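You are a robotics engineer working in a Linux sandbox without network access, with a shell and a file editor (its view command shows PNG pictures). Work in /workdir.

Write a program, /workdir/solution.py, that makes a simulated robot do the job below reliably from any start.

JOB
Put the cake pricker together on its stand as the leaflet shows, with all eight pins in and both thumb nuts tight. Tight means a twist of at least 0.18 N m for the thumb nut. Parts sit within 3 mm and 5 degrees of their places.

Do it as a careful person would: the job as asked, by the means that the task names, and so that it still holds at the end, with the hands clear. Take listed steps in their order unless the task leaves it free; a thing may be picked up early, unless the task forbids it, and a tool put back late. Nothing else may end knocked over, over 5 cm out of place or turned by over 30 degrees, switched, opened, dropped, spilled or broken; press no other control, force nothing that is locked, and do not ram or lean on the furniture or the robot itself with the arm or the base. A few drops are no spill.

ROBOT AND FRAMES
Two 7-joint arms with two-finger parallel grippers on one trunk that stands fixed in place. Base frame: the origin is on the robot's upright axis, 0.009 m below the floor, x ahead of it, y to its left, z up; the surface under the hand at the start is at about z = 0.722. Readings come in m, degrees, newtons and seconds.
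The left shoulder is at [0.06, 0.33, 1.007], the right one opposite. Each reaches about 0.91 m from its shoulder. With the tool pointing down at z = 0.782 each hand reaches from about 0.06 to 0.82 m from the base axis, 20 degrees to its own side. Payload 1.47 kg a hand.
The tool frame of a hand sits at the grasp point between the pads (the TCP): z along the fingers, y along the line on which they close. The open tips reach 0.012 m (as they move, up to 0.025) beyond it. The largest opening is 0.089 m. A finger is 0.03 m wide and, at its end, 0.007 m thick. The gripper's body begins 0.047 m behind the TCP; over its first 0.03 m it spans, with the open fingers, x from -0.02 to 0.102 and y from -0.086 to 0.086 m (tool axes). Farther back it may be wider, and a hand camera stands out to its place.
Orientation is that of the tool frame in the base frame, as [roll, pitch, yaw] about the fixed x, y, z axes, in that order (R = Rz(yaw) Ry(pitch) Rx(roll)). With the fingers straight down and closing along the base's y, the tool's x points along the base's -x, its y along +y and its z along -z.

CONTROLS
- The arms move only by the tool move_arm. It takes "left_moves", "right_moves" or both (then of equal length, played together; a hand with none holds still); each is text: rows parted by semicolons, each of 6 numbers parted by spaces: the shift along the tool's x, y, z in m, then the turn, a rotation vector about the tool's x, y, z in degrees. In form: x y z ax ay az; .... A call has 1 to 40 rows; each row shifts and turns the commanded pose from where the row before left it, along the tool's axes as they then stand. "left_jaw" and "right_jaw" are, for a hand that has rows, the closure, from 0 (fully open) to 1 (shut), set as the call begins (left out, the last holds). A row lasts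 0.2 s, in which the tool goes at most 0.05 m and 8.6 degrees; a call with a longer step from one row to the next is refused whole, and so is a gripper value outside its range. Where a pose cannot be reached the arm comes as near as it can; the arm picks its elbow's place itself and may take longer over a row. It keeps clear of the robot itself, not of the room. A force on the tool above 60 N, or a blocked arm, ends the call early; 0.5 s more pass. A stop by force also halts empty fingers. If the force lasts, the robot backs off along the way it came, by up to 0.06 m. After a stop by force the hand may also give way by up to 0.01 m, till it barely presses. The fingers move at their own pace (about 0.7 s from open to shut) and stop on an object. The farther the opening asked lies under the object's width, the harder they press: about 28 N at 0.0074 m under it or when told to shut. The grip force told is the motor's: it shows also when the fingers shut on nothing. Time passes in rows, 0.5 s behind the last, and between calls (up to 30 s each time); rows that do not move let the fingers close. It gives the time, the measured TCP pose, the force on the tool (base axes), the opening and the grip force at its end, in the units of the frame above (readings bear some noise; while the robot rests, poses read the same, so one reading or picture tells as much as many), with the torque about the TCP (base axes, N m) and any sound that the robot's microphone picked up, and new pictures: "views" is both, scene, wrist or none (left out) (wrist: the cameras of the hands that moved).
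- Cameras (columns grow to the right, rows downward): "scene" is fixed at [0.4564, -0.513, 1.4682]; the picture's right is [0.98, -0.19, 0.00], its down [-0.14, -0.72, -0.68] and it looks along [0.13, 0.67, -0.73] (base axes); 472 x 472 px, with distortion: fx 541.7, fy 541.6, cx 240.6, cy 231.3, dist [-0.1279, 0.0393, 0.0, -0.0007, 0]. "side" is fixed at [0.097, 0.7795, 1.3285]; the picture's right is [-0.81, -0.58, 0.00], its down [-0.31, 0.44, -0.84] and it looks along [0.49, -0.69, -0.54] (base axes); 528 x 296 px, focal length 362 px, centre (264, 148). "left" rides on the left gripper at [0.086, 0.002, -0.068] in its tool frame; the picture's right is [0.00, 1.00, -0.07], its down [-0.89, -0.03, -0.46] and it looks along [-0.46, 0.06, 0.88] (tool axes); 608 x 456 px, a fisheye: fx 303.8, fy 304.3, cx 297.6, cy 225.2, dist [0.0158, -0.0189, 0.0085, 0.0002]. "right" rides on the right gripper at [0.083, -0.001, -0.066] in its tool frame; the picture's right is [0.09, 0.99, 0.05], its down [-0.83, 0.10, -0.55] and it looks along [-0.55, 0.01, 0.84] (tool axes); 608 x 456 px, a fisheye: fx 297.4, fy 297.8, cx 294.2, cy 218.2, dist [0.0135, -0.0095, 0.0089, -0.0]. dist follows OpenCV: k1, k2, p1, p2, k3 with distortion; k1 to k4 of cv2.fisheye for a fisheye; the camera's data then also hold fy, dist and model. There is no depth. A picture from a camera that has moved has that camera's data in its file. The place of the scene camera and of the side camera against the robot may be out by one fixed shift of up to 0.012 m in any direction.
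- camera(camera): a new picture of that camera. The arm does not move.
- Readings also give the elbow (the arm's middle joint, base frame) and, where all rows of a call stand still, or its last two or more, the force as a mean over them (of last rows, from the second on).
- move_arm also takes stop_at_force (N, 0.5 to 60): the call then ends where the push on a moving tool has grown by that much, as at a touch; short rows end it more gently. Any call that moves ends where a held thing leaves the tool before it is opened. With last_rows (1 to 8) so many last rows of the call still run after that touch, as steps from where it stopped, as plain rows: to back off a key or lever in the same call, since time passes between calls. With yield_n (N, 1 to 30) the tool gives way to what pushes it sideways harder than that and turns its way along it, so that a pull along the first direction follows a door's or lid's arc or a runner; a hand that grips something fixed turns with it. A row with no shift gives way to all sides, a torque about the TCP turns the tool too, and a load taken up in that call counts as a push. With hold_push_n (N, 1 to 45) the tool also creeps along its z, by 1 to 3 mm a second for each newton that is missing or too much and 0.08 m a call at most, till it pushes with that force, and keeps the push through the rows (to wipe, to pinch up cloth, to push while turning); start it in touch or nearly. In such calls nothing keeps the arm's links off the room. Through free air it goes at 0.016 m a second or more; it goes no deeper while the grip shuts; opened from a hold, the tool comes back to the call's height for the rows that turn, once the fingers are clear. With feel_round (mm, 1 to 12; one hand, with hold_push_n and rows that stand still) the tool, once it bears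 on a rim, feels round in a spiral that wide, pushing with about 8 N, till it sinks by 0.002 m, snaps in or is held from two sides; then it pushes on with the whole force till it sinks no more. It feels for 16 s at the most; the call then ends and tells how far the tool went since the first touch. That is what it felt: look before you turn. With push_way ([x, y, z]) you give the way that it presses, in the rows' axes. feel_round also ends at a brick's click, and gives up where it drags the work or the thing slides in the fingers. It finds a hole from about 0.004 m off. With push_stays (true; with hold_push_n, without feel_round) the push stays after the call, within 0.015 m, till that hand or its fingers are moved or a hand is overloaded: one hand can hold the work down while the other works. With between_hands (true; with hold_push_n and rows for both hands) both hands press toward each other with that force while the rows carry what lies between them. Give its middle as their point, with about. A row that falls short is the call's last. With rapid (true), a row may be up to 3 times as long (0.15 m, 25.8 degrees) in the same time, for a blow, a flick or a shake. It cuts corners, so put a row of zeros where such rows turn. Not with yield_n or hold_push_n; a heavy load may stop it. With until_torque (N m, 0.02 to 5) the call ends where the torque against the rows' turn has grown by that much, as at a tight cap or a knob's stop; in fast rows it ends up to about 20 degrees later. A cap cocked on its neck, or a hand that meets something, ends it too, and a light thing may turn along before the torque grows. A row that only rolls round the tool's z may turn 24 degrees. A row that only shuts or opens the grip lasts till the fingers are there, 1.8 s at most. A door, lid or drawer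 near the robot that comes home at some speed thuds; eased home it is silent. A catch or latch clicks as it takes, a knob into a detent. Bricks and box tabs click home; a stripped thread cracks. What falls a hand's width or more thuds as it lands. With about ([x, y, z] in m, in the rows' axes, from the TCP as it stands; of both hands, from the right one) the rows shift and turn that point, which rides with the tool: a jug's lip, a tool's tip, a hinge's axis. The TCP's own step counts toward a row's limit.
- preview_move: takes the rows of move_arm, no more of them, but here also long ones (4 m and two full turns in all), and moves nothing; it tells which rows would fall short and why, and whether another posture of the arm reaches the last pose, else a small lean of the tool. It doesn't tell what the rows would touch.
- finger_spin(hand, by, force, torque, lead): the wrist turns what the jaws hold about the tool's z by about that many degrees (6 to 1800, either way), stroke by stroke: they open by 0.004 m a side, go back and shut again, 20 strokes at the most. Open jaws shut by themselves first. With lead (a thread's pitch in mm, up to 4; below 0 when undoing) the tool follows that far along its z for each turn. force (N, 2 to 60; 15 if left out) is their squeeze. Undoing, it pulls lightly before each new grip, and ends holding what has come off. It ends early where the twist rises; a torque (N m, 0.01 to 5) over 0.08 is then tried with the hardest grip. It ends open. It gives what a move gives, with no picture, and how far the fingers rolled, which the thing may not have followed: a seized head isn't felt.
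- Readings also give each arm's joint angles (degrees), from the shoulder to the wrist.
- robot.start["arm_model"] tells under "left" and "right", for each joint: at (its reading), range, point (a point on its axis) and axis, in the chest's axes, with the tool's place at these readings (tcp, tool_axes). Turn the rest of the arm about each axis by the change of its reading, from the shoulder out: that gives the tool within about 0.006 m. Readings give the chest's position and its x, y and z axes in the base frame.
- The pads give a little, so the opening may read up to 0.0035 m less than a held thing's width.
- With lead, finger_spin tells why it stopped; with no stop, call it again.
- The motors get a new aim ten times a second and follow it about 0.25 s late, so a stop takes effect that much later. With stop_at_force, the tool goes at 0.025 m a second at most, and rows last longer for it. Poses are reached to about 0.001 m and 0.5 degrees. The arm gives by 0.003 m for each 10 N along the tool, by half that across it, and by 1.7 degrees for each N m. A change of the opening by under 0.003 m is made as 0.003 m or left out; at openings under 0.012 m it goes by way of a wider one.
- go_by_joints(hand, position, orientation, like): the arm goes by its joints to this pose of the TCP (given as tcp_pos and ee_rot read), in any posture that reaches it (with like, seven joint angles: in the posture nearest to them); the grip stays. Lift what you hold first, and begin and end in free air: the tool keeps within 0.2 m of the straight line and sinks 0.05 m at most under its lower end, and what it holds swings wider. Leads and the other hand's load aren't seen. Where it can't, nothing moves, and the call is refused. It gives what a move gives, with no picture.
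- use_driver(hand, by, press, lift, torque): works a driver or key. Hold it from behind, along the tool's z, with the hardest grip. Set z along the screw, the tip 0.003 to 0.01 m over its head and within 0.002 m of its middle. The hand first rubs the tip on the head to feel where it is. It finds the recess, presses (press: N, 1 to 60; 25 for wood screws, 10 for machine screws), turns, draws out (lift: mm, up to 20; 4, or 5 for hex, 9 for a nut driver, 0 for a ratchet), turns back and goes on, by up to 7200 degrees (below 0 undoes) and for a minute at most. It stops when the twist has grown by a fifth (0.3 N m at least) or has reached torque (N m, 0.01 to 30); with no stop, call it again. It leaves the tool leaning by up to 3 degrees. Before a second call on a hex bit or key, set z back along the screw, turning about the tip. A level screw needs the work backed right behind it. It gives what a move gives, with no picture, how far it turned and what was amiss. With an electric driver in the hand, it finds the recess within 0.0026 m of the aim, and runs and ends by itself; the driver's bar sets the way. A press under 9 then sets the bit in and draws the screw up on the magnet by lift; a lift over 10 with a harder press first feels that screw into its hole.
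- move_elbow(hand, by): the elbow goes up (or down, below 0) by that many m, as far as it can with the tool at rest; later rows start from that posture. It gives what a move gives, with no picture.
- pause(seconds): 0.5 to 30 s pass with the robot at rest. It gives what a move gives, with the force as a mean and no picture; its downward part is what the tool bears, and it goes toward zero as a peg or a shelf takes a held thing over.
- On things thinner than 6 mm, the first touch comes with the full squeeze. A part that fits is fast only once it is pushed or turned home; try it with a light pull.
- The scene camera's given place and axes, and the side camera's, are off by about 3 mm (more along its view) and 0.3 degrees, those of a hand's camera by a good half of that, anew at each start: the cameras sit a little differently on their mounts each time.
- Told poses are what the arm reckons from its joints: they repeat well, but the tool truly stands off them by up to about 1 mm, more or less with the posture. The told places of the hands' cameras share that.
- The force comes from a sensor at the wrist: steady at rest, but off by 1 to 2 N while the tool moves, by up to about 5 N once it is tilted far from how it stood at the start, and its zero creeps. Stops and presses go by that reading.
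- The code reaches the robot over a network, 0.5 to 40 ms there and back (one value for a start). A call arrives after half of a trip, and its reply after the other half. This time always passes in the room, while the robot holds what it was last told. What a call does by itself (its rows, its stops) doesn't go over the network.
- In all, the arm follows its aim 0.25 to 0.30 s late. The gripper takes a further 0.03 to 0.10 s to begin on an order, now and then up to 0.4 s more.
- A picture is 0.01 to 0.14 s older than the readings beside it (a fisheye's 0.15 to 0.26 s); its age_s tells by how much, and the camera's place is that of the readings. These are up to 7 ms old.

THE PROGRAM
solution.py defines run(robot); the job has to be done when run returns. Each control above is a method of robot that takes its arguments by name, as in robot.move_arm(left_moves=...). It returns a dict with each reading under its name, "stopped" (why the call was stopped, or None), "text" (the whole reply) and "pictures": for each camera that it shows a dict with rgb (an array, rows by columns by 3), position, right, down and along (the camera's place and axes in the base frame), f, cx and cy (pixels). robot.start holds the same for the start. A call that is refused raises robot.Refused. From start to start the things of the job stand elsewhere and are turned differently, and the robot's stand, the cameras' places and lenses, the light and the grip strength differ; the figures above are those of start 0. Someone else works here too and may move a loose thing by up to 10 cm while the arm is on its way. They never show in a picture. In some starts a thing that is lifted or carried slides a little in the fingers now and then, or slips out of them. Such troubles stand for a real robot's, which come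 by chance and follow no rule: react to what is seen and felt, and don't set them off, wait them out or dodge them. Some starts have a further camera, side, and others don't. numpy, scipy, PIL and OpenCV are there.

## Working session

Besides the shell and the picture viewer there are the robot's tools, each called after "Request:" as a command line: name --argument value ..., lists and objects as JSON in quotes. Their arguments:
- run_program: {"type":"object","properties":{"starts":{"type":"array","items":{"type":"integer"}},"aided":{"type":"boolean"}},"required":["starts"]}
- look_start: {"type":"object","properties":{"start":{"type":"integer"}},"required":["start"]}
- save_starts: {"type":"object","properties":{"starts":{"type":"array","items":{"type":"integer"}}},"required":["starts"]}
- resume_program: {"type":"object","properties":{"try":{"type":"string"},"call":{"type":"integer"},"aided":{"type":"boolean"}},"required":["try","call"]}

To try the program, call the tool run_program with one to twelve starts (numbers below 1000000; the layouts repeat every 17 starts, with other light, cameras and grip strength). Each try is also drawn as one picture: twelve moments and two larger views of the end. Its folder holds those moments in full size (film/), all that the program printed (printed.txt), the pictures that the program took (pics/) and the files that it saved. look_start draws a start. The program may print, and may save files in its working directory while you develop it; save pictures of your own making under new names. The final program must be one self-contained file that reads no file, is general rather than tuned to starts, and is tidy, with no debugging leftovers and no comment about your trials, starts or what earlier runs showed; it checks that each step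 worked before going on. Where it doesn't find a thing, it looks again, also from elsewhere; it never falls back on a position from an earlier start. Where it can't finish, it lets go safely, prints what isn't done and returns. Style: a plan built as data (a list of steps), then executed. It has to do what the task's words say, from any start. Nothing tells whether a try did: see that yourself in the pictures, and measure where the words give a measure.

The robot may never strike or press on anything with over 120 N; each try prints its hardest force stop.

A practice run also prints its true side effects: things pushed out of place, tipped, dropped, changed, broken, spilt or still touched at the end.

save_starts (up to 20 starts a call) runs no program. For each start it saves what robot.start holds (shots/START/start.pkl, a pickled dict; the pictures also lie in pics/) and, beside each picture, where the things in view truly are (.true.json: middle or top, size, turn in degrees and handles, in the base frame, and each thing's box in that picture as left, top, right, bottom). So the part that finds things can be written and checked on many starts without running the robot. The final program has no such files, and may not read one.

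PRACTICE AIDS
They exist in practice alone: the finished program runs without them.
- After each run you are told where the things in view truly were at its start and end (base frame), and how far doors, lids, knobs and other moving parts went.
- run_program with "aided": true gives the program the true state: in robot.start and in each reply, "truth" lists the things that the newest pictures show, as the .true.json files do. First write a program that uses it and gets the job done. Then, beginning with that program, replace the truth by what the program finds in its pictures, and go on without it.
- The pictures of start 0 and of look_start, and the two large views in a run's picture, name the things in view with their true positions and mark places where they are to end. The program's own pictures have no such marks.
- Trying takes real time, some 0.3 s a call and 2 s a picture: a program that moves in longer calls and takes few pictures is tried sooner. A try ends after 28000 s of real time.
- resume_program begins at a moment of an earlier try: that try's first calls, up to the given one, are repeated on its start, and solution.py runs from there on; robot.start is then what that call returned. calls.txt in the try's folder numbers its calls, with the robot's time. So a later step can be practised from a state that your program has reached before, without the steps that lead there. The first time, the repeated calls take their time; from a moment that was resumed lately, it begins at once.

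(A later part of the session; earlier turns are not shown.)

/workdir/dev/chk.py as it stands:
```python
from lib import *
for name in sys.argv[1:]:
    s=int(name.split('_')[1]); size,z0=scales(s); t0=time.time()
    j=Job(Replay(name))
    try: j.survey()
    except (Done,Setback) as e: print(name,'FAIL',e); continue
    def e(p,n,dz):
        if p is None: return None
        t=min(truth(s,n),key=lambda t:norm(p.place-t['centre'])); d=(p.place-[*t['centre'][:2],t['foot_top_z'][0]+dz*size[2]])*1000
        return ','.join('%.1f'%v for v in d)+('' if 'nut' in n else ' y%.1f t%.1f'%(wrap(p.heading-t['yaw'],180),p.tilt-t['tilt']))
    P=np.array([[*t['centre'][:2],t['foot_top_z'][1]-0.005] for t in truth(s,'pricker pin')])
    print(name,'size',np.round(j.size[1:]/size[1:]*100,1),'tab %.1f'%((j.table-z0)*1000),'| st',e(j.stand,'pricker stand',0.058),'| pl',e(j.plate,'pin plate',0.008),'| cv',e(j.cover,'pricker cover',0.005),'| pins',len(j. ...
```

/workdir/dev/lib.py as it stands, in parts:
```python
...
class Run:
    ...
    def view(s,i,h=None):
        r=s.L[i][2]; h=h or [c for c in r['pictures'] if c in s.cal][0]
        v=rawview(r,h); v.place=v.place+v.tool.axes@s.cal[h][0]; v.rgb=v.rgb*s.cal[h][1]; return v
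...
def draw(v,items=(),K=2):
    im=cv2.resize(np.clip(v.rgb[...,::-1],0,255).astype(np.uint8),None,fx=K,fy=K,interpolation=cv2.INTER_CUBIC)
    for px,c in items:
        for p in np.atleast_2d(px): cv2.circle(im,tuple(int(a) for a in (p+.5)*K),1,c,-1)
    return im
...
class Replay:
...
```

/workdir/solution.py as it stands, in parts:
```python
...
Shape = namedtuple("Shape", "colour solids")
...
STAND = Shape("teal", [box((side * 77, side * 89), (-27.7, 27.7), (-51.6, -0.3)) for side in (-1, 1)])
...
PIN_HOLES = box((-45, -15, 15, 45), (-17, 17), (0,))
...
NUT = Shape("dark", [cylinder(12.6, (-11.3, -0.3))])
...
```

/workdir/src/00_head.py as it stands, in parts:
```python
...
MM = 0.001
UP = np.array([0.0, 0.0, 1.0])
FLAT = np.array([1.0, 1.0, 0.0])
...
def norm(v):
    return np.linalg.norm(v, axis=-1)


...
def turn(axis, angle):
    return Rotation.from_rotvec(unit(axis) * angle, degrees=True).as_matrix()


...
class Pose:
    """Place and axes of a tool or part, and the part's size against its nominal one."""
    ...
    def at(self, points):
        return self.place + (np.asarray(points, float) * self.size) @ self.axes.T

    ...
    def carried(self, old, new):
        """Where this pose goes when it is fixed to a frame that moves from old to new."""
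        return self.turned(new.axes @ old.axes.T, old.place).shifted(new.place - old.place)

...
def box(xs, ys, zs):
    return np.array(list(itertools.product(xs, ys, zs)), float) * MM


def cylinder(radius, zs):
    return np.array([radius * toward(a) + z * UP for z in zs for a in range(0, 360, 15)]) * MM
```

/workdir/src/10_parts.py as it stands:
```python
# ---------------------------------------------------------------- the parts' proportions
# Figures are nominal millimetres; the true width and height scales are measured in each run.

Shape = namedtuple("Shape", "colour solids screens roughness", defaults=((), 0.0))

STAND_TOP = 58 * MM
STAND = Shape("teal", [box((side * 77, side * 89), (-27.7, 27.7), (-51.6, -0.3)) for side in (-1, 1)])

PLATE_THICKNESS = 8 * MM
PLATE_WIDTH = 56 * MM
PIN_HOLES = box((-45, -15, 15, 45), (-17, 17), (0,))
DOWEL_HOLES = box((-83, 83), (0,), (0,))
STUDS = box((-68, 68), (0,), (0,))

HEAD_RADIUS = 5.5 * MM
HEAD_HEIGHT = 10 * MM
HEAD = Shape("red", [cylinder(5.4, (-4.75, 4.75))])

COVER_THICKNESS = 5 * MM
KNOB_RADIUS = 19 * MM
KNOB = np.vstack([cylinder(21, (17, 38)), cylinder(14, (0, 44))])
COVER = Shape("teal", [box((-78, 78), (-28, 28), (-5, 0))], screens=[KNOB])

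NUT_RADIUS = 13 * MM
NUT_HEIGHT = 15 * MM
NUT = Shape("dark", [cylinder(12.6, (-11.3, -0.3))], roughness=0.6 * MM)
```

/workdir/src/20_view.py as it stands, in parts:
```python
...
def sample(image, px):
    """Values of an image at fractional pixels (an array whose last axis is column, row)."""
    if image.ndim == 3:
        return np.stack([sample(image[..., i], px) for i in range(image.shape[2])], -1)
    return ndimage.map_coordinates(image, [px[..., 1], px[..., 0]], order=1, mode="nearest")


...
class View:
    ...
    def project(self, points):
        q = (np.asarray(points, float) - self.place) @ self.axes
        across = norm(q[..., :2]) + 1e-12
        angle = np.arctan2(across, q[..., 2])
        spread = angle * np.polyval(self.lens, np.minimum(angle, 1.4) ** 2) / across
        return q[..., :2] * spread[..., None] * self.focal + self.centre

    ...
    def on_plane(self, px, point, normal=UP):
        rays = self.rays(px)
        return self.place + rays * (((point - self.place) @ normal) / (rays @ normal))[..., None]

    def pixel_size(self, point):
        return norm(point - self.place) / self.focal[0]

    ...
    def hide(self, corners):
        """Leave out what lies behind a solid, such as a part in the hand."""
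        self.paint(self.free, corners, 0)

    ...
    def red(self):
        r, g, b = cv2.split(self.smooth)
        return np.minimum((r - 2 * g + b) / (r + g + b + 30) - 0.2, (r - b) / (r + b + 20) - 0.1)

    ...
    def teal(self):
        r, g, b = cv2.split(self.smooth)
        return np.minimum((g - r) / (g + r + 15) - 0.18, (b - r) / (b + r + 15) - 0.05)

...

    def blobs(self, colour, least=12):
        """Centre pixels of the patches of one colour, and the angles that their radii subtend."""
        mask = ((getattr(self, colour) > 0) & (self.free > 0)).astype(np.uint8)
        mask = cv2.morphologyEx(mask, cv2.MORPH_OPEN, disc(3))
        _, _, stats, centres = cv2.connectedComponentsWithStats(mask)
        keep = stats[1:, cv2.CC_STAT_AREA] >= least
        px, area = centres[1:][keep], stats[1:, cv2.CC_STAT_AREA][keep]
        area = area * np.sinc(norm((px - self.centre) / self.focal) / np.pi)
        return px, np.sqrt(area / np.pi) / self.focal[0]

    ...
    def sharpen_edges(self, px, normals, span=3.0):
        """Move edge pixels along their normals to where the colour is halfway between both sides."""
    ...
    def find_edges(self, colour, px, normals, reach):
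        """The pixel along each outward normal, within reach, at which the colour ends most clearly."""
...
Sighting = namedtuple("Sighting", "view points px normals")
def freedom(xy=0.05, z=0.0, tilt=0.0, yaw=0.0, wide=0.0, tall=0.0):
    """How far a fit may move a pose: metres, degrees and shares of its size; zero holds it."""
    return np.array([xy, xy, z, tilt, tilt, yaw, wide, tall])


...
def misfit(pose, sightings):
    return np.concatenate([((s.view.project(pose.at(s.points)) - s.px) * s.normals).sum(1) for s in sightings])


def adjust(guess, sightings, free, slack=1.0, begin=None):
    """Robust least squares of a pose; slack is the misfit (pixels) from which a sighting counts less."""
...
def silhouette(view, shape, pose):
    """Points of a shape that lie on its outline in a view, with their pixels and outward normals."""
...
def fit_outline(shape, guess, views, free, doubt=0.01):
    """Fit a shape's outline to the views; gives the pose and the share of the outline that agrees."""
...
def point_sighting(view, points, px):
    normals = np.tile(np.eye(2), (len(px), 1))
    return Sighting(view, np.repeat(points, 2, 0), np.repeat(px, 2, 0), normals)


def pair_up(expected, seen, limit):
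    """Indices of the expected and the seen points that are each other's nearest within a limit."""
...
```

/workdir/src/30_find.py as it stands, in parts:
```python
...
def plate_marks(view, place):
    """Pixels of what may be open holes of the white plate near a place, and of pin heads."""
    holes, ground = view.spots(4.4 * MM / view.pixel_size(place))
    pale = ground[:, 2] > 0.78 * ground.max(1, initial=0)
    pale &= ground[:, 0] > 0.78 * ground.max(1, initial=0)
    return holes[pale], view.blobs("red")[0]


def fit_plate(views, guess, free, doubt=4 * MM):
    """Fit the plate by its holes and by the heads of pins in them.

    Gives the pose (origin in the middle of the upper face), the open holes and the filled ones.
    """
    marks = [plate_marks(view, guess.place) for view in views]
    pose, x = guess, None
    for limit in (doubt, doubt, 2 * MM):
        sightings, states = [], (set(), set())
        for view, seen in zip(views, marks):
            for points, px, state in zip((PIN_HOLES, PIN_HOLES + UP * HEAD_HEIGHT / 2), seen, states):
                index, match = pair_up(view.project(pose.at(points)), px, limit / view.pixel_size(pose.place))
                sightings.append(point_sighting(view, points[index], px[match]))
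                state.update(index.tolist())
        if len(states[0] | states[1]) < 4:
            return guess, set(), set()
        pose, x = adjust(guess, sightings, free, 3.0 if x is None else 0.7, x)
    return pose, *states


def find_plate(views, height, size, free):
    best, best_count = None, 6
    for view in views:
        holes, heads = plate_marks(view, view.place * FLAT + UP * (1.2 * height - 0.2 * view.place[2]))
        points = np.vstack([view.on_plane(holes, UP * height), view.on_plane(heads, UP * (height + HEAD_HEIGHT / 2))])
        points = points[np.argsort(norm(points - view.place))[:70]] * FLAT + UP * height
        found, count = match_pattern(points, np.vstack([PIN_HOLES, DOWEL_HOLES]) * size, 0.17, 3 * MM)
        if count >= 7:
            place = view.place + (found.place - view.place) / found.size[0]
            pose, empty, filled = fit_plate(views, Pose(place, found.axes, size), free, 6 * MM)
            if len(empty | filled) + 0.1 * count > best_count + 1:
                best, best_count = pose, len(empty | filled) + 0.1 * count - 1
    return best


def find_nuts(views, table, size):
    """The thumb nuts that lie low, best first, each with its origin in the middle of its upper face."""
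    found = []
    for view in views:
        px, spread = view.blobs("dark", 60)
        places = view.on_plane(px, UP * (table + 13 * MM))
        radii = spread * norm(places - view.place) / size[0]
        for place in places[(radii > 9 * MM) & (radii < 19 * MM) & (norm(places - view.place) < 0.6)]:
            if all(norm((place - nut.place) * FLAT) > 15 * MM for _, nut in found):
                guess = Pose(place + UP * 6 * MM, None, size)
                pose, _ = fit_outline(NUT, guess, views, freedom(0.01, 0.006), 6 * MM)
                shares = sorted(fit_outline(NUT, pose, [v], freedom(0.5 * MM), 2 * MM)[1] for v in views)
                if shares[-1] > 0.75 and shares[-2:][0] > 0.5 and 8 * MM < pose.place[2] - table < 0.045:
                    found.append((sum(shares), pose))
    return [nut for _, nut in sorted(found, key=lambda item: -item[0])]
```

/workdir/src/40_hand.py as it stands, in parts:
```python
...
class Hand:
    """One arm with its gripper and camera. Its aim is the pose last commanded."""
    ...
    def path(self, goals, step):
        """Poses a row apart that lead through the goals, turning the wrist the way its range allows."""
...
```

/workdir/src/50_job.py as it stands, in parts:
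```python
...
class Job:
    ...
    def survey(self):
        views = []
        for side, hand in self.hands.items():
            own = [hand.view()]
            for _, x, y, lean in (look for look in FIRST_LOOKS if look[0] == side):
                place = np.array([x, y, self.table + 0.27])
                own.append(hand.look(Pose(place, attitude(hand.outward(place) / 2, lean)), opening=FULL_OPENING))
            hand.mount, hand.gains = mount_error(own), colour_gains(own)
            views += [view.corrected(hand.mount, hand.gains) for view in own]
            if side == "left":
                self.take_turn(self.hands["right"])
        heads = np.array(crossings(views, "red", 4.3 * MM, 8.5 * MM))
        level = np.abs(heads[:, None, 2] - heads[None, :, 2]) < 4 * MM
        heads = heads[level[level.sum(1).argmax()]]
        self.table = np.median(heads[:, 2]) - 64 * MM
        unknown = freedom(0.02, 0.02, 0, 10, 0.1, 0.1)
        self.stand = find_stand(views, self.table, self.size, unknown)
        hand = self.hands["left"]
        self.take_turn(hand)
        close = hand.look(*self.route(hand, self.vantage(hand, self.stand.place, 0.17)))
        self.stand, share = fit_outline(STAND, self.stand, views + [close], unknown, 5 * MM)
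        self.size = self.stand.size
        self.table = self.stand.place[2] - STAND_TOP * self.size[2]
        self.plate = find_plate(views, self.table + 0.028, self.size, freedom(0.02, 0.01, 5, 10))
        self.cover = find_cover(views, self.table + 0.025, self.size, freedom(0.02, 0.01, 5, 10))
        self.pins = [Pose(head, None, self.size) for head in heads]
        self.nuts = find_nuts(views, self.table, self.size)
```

View /tmp/m.png

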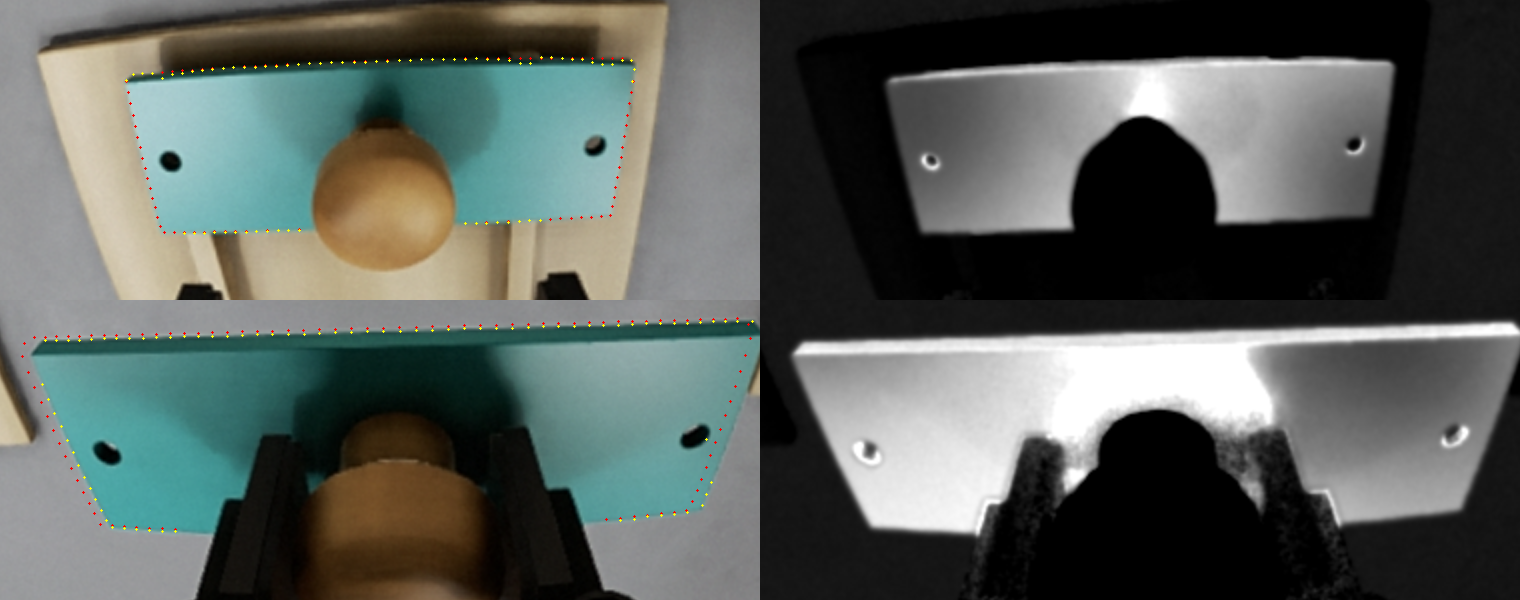

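```bash
cd /workdir && python3 - <<'E'
p='src/20_view.py'; s=open(p).read()
s=s.replace("return np.minimum((g - r) / (g + r + 15) - 0.18, (b - r) / (b + r + 15) - 0.05)",
"return np.minimum(g - r, 1.5 * (b - r)) / (np.minimum(g + r, 140) + 20) - 0.17")
open(p,'w').write(s)
E
python3 /tmp/c.py | grep -v "^    [0-9] \|^    1[0-2] "; python3 dev/chk.py 7_5 7_4 7_8 7_10 10_0
cat > /tmp/c3.py <<'E'
import sys; sys.path.insert(0,'/workdir/dev')
from lib import *
ims=[]
for n,i in (('7_5',1),('7_4',1),('7_8',1),('7_10',1),('7_10',2),('7_10',9),('10_0',105),('10_0',109),('5_11',7),('5_3',6),('7_8',9),('7_4',9)):
    v=Run(n).view(i); im=np.clip(v.rgb[...,::-1],0,255).astype(np.uint8).copy(); im[(v.teal>0)&(v.free>0)]=(255,0,255); ims.append(cv2.resize(im,None,fx=.55,fy=.55,interpolation=cv2.INTER_AREA))
cv2.imwrite('/tmp/m.png',np.vstack([np.hstack(ims[k:k+4]) for k in (0,4,8)]))
E
python3 /tmp/c3.py
```

```text
5_0 [0.154, 0.055, 0.044] [0.99 0.99 0.95] [2, 6, 9, 10, 11, 12] [ 1.08 -0.43  0.35] tilt 0.3 q 0.98 dims [155.92  55.39   7.1 ] dz 0.6814966525171267 0.27117071877328325
5_11 [0.14, 0.05, 0.048] [0.9  0.9  1.02] [6, 7, 10] [1.04 0.56 1.16] tilt 0.8 q 0.99 dims [154.41  54.25   5.45] dz 1.3376371155301099 0.2689581789045676
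5_3 [0.159, 0.057, 0.051] [1.02 1.02 1.09] [2, 6, 10] [ 0.82  0.85 -1.06] tilt 0.7 q 0.99 dims [157.16  56.23   5.62] dz 0.02693927462935257 0.21172606849302392
10_0 [0.154, 0.055, 0.044] [0.99 0.99 0.95] [1, 26, 105] [ 0.54 -0.32  0.99] tilt 0.4 q 0.97 dims [156.06  55.57   5.66] dz 0.1651653381008309 0.12261823892192848
    26 [ 0.43  1.58 -0.16] tilt 0.9 q 1.00 d 0.34
    105 [ 0.61 -0.35  1.22] tilt 0.4 q 0.93 d 0.19
    105 [ 0.61 -0.35  1.22] tilt 0.4 q 0.93 d 0.19
7_5 size [ 99.8 100.6] tab 1.8 | st 0.7,0.2,2.2 y0.7 t0.0 | pl -0.6,0.9,-2.2 y-0.3 t3.7 | cv -0.2,3.0,9.2 y0.8 t-0.6 | pins 8 2.0 | nuts ['0.7,0.6,0.6', '2.8,1.3,-0.6'] 3s
7_4 size [99.9 98.5] tab 0.3 | st 0.2,0.5,-0.6 y-0.5 t0.0 | pl 1.0,1.4,-0.4 y0.1 t0.2 | cv 1.3,1.2,0.5 y-0.4 t1.7 | pins 8 1.8 | nuts ['1.2,-0.1,-1.3', '0.6,-0.5,-1.0'] 2s
7_8 size [100.1 100.3] tab 0.4 | st 1.0,0.0,0.5 y0.0 t0.0 | pl 0.7,0.3,0.2 y0.4 t0.6 | cv 0.8,0.6,0.8 y-0.6 t3.4 | pins 8 2.2 | nuts ['0.5,0.5,-1.0', '0.2,1.1,-0.3'] 2s
7_10 size [100.8 102.2] tab -1.7 | st 0.6,0.7,-0.5 y0.3 t0.0 | pl 1.1,1.6,1.1 y-0.3 t0.6 | cv 0.2,1.7,1.8 y-0.4 t4.1 | pins 8 1.5 | nuts ['1.0,0.8,-1.6'] 3s
10_0 size [ 99.7 100.2] tab 1.1 | st 0.2,0.1,1.2 y0.1 t0.0 | pl 0.1,-0.1,0.6 y0.4 t0.2 | cv 0.7,0.2,1.7 y0.0 t1.4 | pins 8 2.0 | nuts ['0.8,0.5,0.4', '0.1,0.8,-0.2'] 3s
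```

View /tmp/m.png

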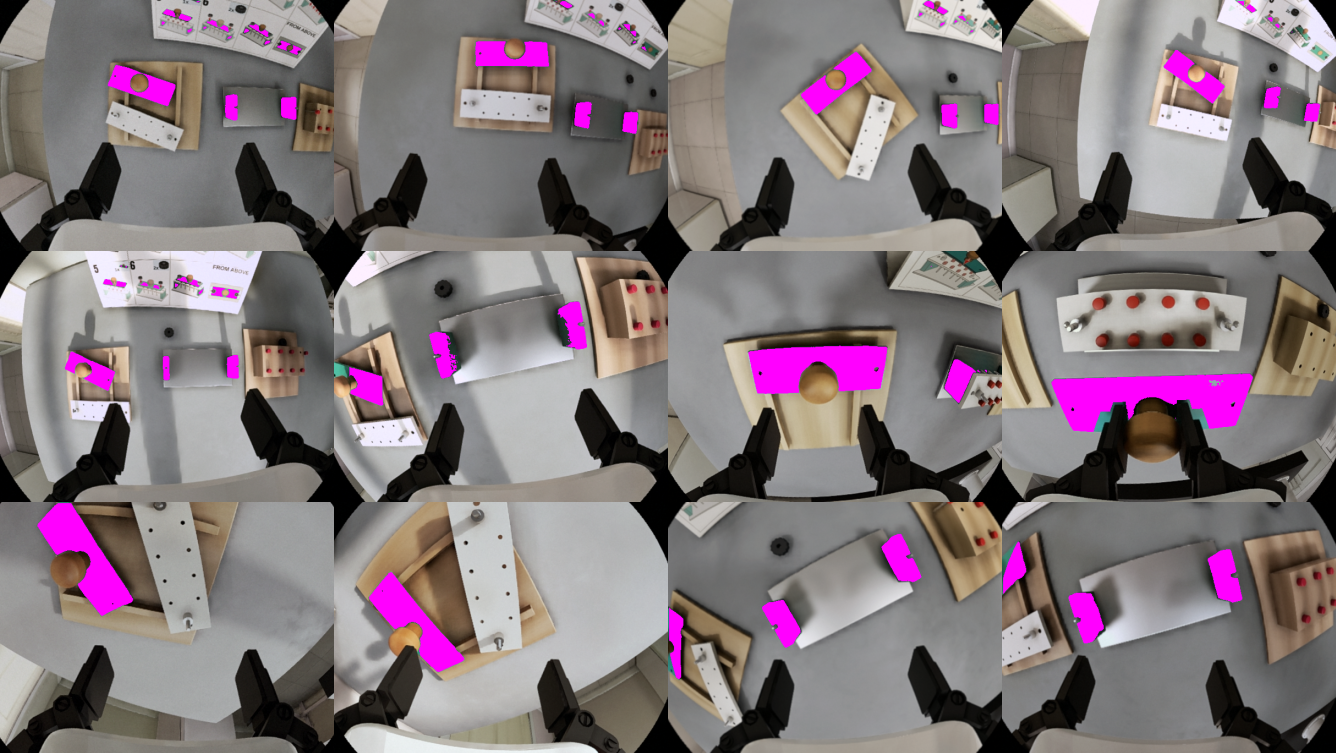

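```bash
cd /workdir && cat > /tmp/n1.py <<'E'
import sys; sys.path.insert(0,'/workdir/dev')
from lib import *
R=Run('11_0'); R.cal=Run('10_0').cal; size=np.array([0.9868,0.9868,0.9448])
N=Pose([0.7668,-0.0197,0.7366],None,size); H=Hand(Replay('10_0'),'left'); H.reply=R.L[4][2]
ims=[]
for i,P in ((1,N),(5,None),(6,None),(11,Pose([.6615,.0699,.820],None,size)),(12,Pose([.6615,.0699,.820],None,size)),(21,Pose([.660,.0699,.814],None,size))):
    v=R.view(i)
    if P is None: P=N.carried(H.pose,v.tool)
    Q,q=fit_outline(NUT,P,[v],freedom(.005),0.003); print(i,(Q.place-P.place)*1000,q)
    p,px,n=silhouette(v,NUT,Q); e,f=v.find_edges('dark',px,n,5)
    K=5; im=draw(v,[(px,(0,0,255)),(e[f],(0,255,255)),(v.project(Q.place),(0,255,0))],K); c=(v.project(P.place)*K).astype(int); c[1]-=25
    im=(255*(im/255)**0.55).astype(np.uint8)
    t=cv2.resize(np.clip(128+v.dark*400,0,255).astype(np.uint8),None,fx=K,fy=K)
    ims+=[np.vstack([cv2.resize(a[c[1]-200:c[1]+200,c[0]-200:c[0]+200],(240,240),interpolation=cv2.INTER_AREA) for a in (im,cv2.cvtColor(t,cv2.COLOR_GRAY2BGR))])]
cv2.imwrite('/tmp/m.png',np.hstack(ims))
E
python3 /tmp/n1.py
```

```text
1 [ 0.16 -0.53  0.  ] 0.5531914893617021
5 [0.01 0.75 0.  ] 1.0
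6 [-0.14  0.74  0.  ] 0.8809523809523809
11 [-0.23 -0.1   0.  ] 0.5535714285714286
12 [ 0.02 -0.29  0.  ] 0.5735294117647058
21 [0.2  0.34 0.  ] 0.782608695652174
```

View /tmp/m.png

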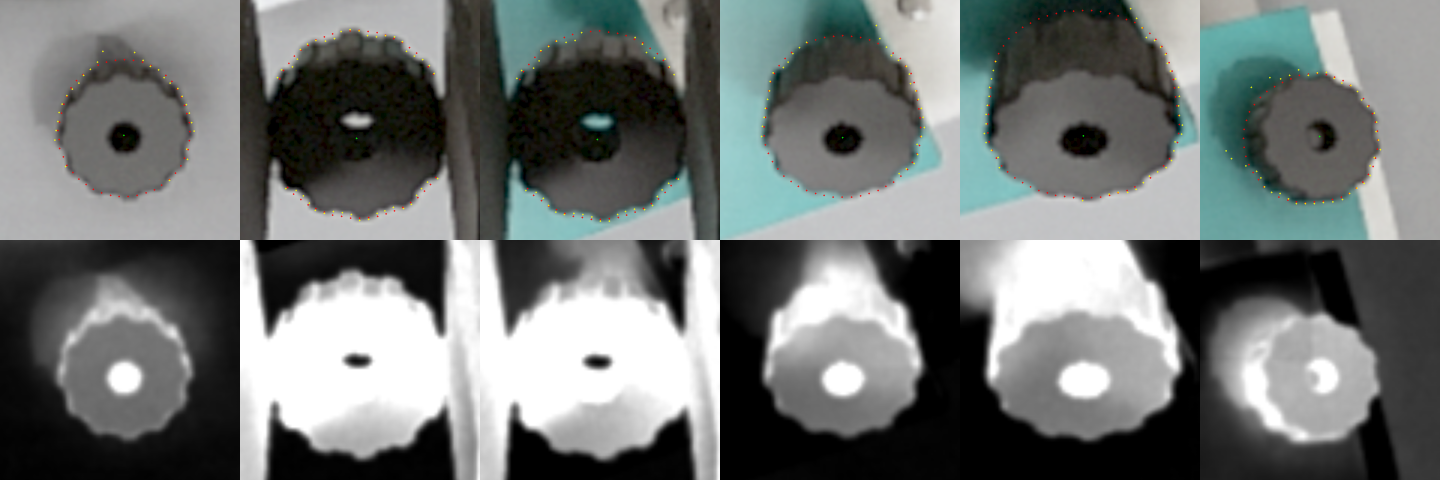

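```bash
cd /workdir && sed -i 's/ends = (level\[:, :-8\] > 0) \& (level\[:, 8:\] < 0.04)/ends = (level[:, :-8] > -0.08) \& (level[:, 8:] < 0.04)/' src/20_view.py && cat > /tmp/p1.py <<'E'
import sys; sys.path.insert(0,'/workdir/dev')
from lib import *
R=Run('10_0'); size=np.array([0.9868,0.9868,0.9448]); P=Pose([.6631,.137,.785],turn(UP,87.7),size)
ims=[]
for i in (35,55,75,87):
    v=R.view(i); holes,heads=plate_marks(v,P.place)
    K=3; im=draw(v,[(v.project(P.at(PIN_HOLES)),(255,0,0)),(v.project(P.at(PIN_HOLES+UP*.005)),(255,255,0)),(holes,(0,255,255)),(heads,(0,255,0))],K); c=(v.project(P.place)*K).astype(int)
    m=cv2.resize(v.red,None,fx=K,fy=K)>0; im[m&~ndimage.binary_erosion(m)]=(0,255,0)
    ims+=[im[c[1]-170:c[1]+170,c[0]-350:c[0]+350]]
cv2.imwrite('/tmp/m.png',np.vstack([np.hstack(ims[:2]),np.hstack(ims[2:])]))
E
python3 /tmp/p1.py
```

```text
(no output)
```

View /tmp/m.png

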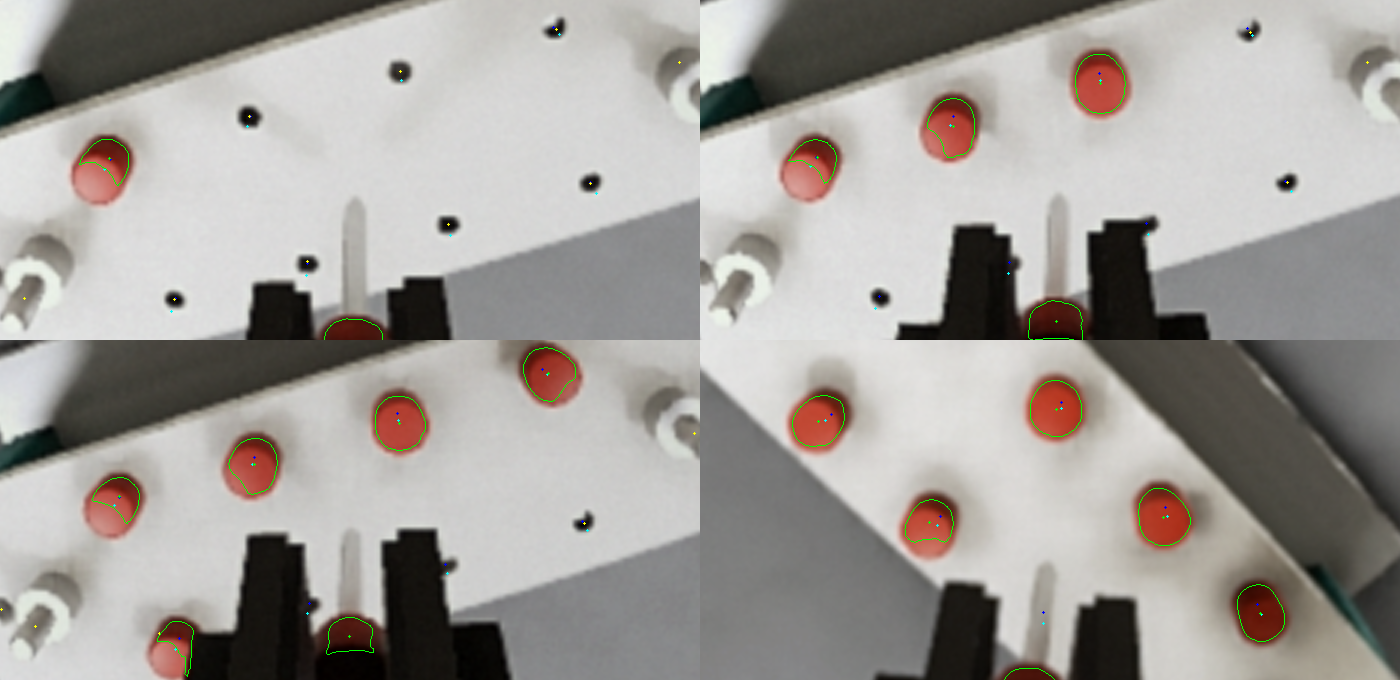

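```bash
cd /workdir && python3 - <<'E'
p='src/20_view.py'; s=open(p).read()
s=s.replace("return np.minimum((r - 2 * g + b) / (r + g + b + 30) - 0.2, (r - b) / (r + b + 20) - 0.1)",
"return np.minimum(r - 2 * g + b, 1.5 * (r - b)) / (np.minimum(r + g + b, 220) + 30) - 0.19")
s=s.replace('''    def blobs(self, colour, least=12):''','''    def blobs(self, colour, least=12, level=0.0):''').replace("mask = ((getattr(self, colour) > 0) & (self.free > 0))","mask = ((getattr(self, colour) > level) & (self.free > 0))")
open(p,'w').write(s)
E
cat > /tmp/s1.py <<'E'
import sys; sys.path.insert(0,'/workdir/dev')
from lib import *
R=Run('10_0'); size=np.array([0.9868,0.9868,0.9448]); P=Pose([.6631,.137,.785],turn(UP,87.7),size)
v=R.view(14); Hh=Pose([.6228,.1369,.8451],turn(UP,-1.5),size); v.hide(Hh.at(box((-94,94),(-30,30),(-8,0))))
S,q=fit_outline(STAND,Pose([.6631,.1362,.7784],turn(UP,88.1),size),[v],freedom(0.005,0.001,0,2),0.005); print(S.place*1000,S.heading,q)
for i in (19,25,35,45,55,65,75,87,97,104,109):
    Q,e,f=fit_plate([R.view(i)],P,freedom(.01,.0005,0,5)); print(i,(Q.place-P.place)*1000,round(Q.heading,2),e,f)
E
python3 /tmp/s1.py; python3 /tmp/n1.py; python3 dev/chk.py 7_5 7_4 7_8 7_10 10_0 | cut -d'|' -f1,5,6
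```

```text
[663.23 135.88 777.25] 88.0289333781784 0.7935483870967742
19 [ 0.09  0.13 -0.  ] 87.72 {0, 1, 2, 3, 4, 5, 6, 7} set()
25 [-0.05  0.04 -0.01] 87.72 {0, 1, 2, 3, 4, 5, 6, 7} set()
35 [-0.03  0.08  0.15] 87.7 {0, 1, 2, 3, 4, 5, 7} {6}
45 [-0.06  0.31  0.07] 87.72 {0, 1, 2, 3, 5, 7} {4, 6}
55 [-0.7   0.17  0.1 ] 87.73 {0, 1} {2, 4, 6}
65 [-0.52 -0.33  0.1 ] 87.98 {1, 3, 5, 7} {0, 2, 4, 6}
75 [-0.28 -0.09  0.13] 87.64 {1} {0, 2, 4, 6}
87 [-0.9   0.63  0.13] 88.24 set() {0, 2, 4, 5, 6, 7}
97 [-0.93  0.69  0.13] 88.28 {1} {0, 2, 3, 4, 5, 6, 7}
104 [-0.73  0.4   0.23] 87.86 set() {0, 1, 2, 3, 4, 5, 6, 7}
109 [-0.75 -0.35  0.1 ] 87.89 set() {0, 1, 2, 3, 4, 5, 6, 7}
1 [-0.09 -0.45  0.  ] 0.9148936170212766
5 [0.01 0.75 0.  ] 1.0
6 [-0.14  0.74  0.  ] 0.8809523809523809
11 [-0.14 -0.15  0.  ] 0.875
12 [-0.1  -0.22  0.  ] 0.75
21 [0.2  0.34 0.  ] 0.782608695652174
7_5 size [ 99.8 100.6] tab 1.9 | pins 8 2.1 | nuts ['0.7,0.6,0.6', '2.8,1.3,-0.7'] 3s
7_4 size [99.8 98.6] tab 0.3 | pins 8 1.4 | nuts ['1.2,-0.1,-1.3', '0.6,-0.5,-1.0'] 2s
7_8 size [100.1 100.2] tab 0.4 | pins 8 2.9 | nuts ['0.5,0.5,-1.0', '0.2,1.1,-0.3'] 2s
7_10 size [100.9 102.7] tab -2.2 | pins 8 1.4 | nuts ['1.0,0.8,-1.6'] 3s
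10_0 size [ 99.7 100.1] tab 1.2 | pins 8 2.4 | nuts ['0.8,0.5,0.4', '0.1,0.8,-0.3'] 3s
```

```bash
cd /workdir && cat > /tmp/s2.py <<'E'
import sys; sys.path.insert(0,'/workdir/dev')
from lib import *
from scipy.optimize import least_squares
FACE=Shape("white",[box((-92,92),(-28,28),(0,))])
def rim(v,P):
    p,px,n=silhouette(v,FACE,P); e,c=v.sharpen_edges(px,n); e,c=v.sharpen_edges(e,n,2.5)
    ok=(c>25)&(sample(v.grey,e-2*n)>sample(v.grey,e+2*n))
    return Sighting(v,p[ok],e[ok],n[ok]),len(p)
R=Run('10_0'); size=np.array([0.9868,0.9868,0.9448]); P=Pose([.6631,.137,.785],turn(UP,87.7),size)
for i in (19,25,35,45,55,65,75,87,97,104,109):
    v=R.view(i); Q,e,f=fit_plate([v],P,freedom(.01,.0005,0,5)); s,n=rim(v,Q)
    Q2,_=adjust(Q,[s],freedom(.01,.001,0,5),0.7); m=misfit(Q2,[s])
    side=[np.median(m[k]) if k.any() else np.nan for k in (s.points[:,0]>.0919,s.points[:,0]<-.0919,s.points[:,1]>.0279,s.points[:,1]<-.0279)]
    print(i,(Q.place-P.place)*1000,round(Q.heading,2),(Q2.place-P.place)*1000,round(Q2.heading,2),len(s.px),n,np.round(side,2),round(np.median(abs(m)),2))
E
python3 /tmp/s2.py
```

```text
19 [ 0.09  0.13 -0.  ] 87.72 [0.34 0.12 0.35] 87.86 113 113 [ 0.02  0.02 -0.01 -0.  ] 0.09
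25 [-0.05  0.04 -0.01] 87.72 [ 0.24 -0.04  0.34] 87.85 111 111 [ 0.01 -0.01  0.   -0.02] 0.07
35 [-0.03  0.08  0.15] 87.7 [ 0.43 -0.03  0.91] 87.75 107 108 [ 0.07  0.03 -0.12 -0.08] 0.12
45 [-0.06  0.31  0.07] 87.72 [0.26 0.23 0.47] 87.87 110 110 [ 0.    0.04 -0.05 -0.02] 0.07
55 [-0.7   0.17  0.1 ] 87.73 [ 0.07 -0.23  0.42] 87.77 103 103 [ 0.12  0.07 -0.27 -0.17] 0.21
65 [-0.52 -0.33  0.1 ] 87.98 [-0.15 -0.42  0.58] 87.94 106 108 [ 0.07  0.04 -0.14 -0.06] 0.13
75 [-0.28 -0.09  0.13] 87.64 [ 0.96 -0.35  0.52] 87.6 96 96 [ 0.04  0.02 -1.32 -0.1 ] 0.27
87 [-0.9   0.63  0.13] 88.24 [0.42 0.85 0.97] 88.37 96 96 [ 0.11  0.37 -0.76 -0.15] 0.31
97 [-0.93  0.69  0.13] 88.28 [-0.22  0.87  0.87] 88.32 109 110 [ 0.16  0.44 -0.35 -0.17] 0.26
104 [-0.73  0.4   0.23] 87.86 [-0.18  0.13  0.49] 87.97 99 110 [-0.03  0.02  0.01 -0.  ] 0.09
109 [-0.75 -0.35  0.1 ] 87.89 [-0.63 -0.46  0.24] 87.94 92 120 [ 0.04  0.03 -0.26 -0.02] 0.08
```

```bash
cd /workdir && python3 - <<'E'
p='src/10_parts.py'; s=open(p).read()
s=s[:s.index("STAND_TOP")]+'''STAND_TOP = 58 * MM
STAND = Shape("teal", [box((side * 77, side * 89), (-27.7, 27.7), (-51.6, -0.3)) for side in (-1, 1)])
DOWEL_HEIGHT = 13 * MM

PLATE_THICKNESS = 8 * MM
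PLATE_WIDTH = 56 * MM
PLATE = Shape("white", [box((-92, 92), (-28, 28), (-8, 0))])
PIN_HOLES = box((45, 15, -15, -45), (-17, 17), (0,))
BACK_ROW, FRONT_ROW = (0, 2, 4, 6), (1, 3, 5, 7)
DOWEL_HOLES = box((83, -83), (0,), (0,))
STUDS = box((68, -68), (0,), (0,))
STUD_HEIGHT = 25 * MM

HEAD_WIDTH = 11 * MM
HEAD_HEIGHT = 10 * MM
SHAFT_LENGTH = 48 * MM
HEAD = Shape("red", [cylinder(5.4, (-4.75, 4.75))])
BLOCK_HOLES = box((-60, -20, 20, 60), (-25, 25), (0,))

COVER_THICKNESS = 5 * MM
KNOB_WIDTH = 38 * MM
KNOB = np.vstack([cylinder(21, (17, 38)), cylinder(14, (0, 44))])
COVER = Shape("teal", [box((-78, 78), (-27.9, 27.9), (-5.2, 0))], screens=[KNOB])

NUT_WIDTH = 25 * MM
NUT_HEIGHT = 15 * MM
NUT = Shape("dark", [cylinder(12.6, (-11.3, -0.3))], roughness=0.6 * MM)

# Heights of the upper faces of the mounted parts above the top of the stand.
PLATE_LEVEL = PLATE_THICKNESS
COVER_LEVEL = PLATE_LEVEL + HEAD_HEIGHT + COVER_THICKNESS

# Room that the stand and the parts on it take up, from the top of the stand.
ASSEMBLY = [box((-94, 94), (-50, 50), (-90, -52)), box((-92, 92), (-28, 28), (-90, 23)),
            box((-81, 81), (-13, 13), (0, 45)), box((-19, 19), (-19, 19), (0, 65))]

'''
open(p,'w').write(s)

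p='src/30_find.py'; s=open(p).read()
old=s[s.index("def fit_plate("):s.index("def find_plate(")]
new='''def plate_rim(view, pose):
    """The edges at which the plate's bright upper face ends against what lies below."""
    points, px, normals = silhouette(view, PLATE, pose)
    edges = view.sharpen_edges(px, normals)[0]
    edges, contrast = view.sharpen_edges(edges, normals, 2.5)
    brighter = sample(view.grey, edges - 2 * normals) > sample(view.grey, edges + 2 * normals)
    clear = brighter & (contrast > 25) & (points[:, 2] == 0)
    return Sighting(view, points[clear], edges[clear], normals[clear])


def fit_plate(views, guess, free, doubt=5 * MM):
    """Fit the plate by its holes, the heads of pins in them and its rim.

    Gives the pose (origin in the middle of the upper face), the open holes and the filled ones.
    """
    marks = [plate_marks(view, guess.place) for view in views]
    pose, x = guess, None
    for turn_no, limit in enumerate((doubt, doubt, 2.5 * MM, 2.5 * MM)):
        sightings, states = [], (set(), set())
        for view, seen in zip(views, marks):
            for points, px, state in zip((PIN_HOLES, PIN_HOLES + UP * HEAD_HEIGHT / 2), seen, states):
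                index, match = pair_up(view.project(pose.at(points)), px, limit / view.pixel_size(pose.place))
                sightings.append(point_sighting(view, points[index], px[match]))
                state.update(index.tolist())
            if turn_no > 1:
                sightings.append(plate_rim(view, pose))
        if len(states[0] | states[1]) < 4:
            return guess, set(), set()
        pose, x = adjust(guess, sightings, free, 3.0 if x is None else 0.7, x)
    return pose, *states


'''
s=s.replace(old,new)
old=s[s.index("def find_nuts("):]
new='''def find_nuts(views, heights, size):
    """The thumb nuts on surfaces near these heights, best first, with origins in their upper faces."""
    found, tried = [], []
    for view, level, height in itertools.product(views, (0.0, 0.15, -0.1), heights):
        px, spread = view.blobs("dark", 60, level)
        places = view.on_plane(px, UP * (height + 10 * MM))
        ranges = norm(places - view.place)
        for place in places[(np.abs(spread * ranges / size[0] - 14 * MM) < 5 * MM) & (ranges < 0.6)]:
            if any(norm((place - other) * FLAT) < apart for other, apart in tried):
                continue
            guess = Pose(place + UP * 5 * MM, None, size)
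            pose, _ = fit_outline(NUT, guess, views, freedom(0.01, 0.006), 6 * MM)
            shares = sorted(fit_outline(NUT, pose, [v], freedom(0.5 * MM), 2 * MM)[1] for v in views)
            tried.append((place, 2 * MM))
            new = all(norm(pose.place - nut.place) > 15 * MM for _, nut in found)
            if new and shares[-1] > 0.75 and shares[-2:][0] > 0.5 and abs(pose.place[2] - guess.place[2]) < 12 * MM:
                found.append((sum(shares), pose))
                tried.append((pose.place, 15 * MM))
    return [nut for _, nut in sorted(found, key=lambda item: -item[0])]

'''
s=s.replace(old,new); open(p,'w').write(s)
p='src/50_job.py'; s=open(p).read()
s=s.replace("find_nuts(views, self.table, self.size)","find_nuts(views, [self.table + 4 * MM], self.size)"); open(p,'w').write(s)
E
python3 /tmp/s1.py;  python3 dev/chk.py 7_5 7_4 7_8 7_10 10_0 | cut -d'|' -f1,3,6
```

```text
[663.23 135.88 777.25] 88.0289333781784 0.7935483870967742
19 [0.3  0.1  0.29] 87.86 {0, 1, 2, 3, 4, 5, 6, 7} set()
25 [ 0.17 -0.04  0.27] 87.86 {0, 1, 2, 3, 4, 5, 6, 7} set()
35 [ 0.22 -0.02  0.74] 87.78 {1, 2, 3, 4, 5, 6, 7} {0}
45 [0.18 0.24 0.39] 87.86 {1, 3, 4, 5, 6, 7} {0, 2}
55 [-0.28 -0.19  0.25] 87.84 {6, 7} {0, 2, 4}
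65 [-0.37 -0.42  0.39] 87.96 {1, 3, 5, 7} {0, 2, 4, 6}
75 [-0.11 -0.31  0.42] 87.68 {7} {0, 2, 4, 6}
87 [-0.62  0.96  0.48] 88.04 set() {0, 1, 2, 3, 4, 6}
97 [-0.64  0.95  0.39] 88.29 {7} {0, 1, 2, 3, 4, 5, 6}
104 [-0.23  0.15  0.44] 87.98 set() {0, 1, 2, 3, 4, 5, 6, 7}
109 [-0.63 -0.45  0.23] 87.94 set() {0, 1, 2, 3, 4, 5, 6, 7}
7_5 size [ 99.8 100.6] tab 1.9 | pl -0.4,0.5,-1.6 y0.2 t5.7 | nuts ['0.7,0.6,0.6', '2.8,1.3,-0.6', '128.7,-515.3,2.4'] 5s
7_4 size [99.8 98.6] tab 0.3 | pl 1.0,1.3,0.6 y0.1 t0.4 | nuts ['1.2,-0.1,-1.3', '0.6,-0.5,-1.0'] 3s
7_8 size [100.1 100.2] tab 0.4 | pl 0.8,0.1,0.9 y0.5 t1.0 | nuts ['0.5,0.5,-1.0', '0.2,1.1,-0.3'] 3s
7_10 size [100.9 102.7] tab -2.2 | pl 0.9,1.5,1.1 y-0.3 t1.5 | nuts ['1.0,0.8,-1.6'] 4s
10_0 size [ 99.7 100.1] tab 1.2 | pl -0.2,-0.0,1.2 y0.3 t0.2 | nuts ['0.8,0.5,0.4', '0.1,0.8,-0.2', '-90.5,375.7,3.6'] 4s
```

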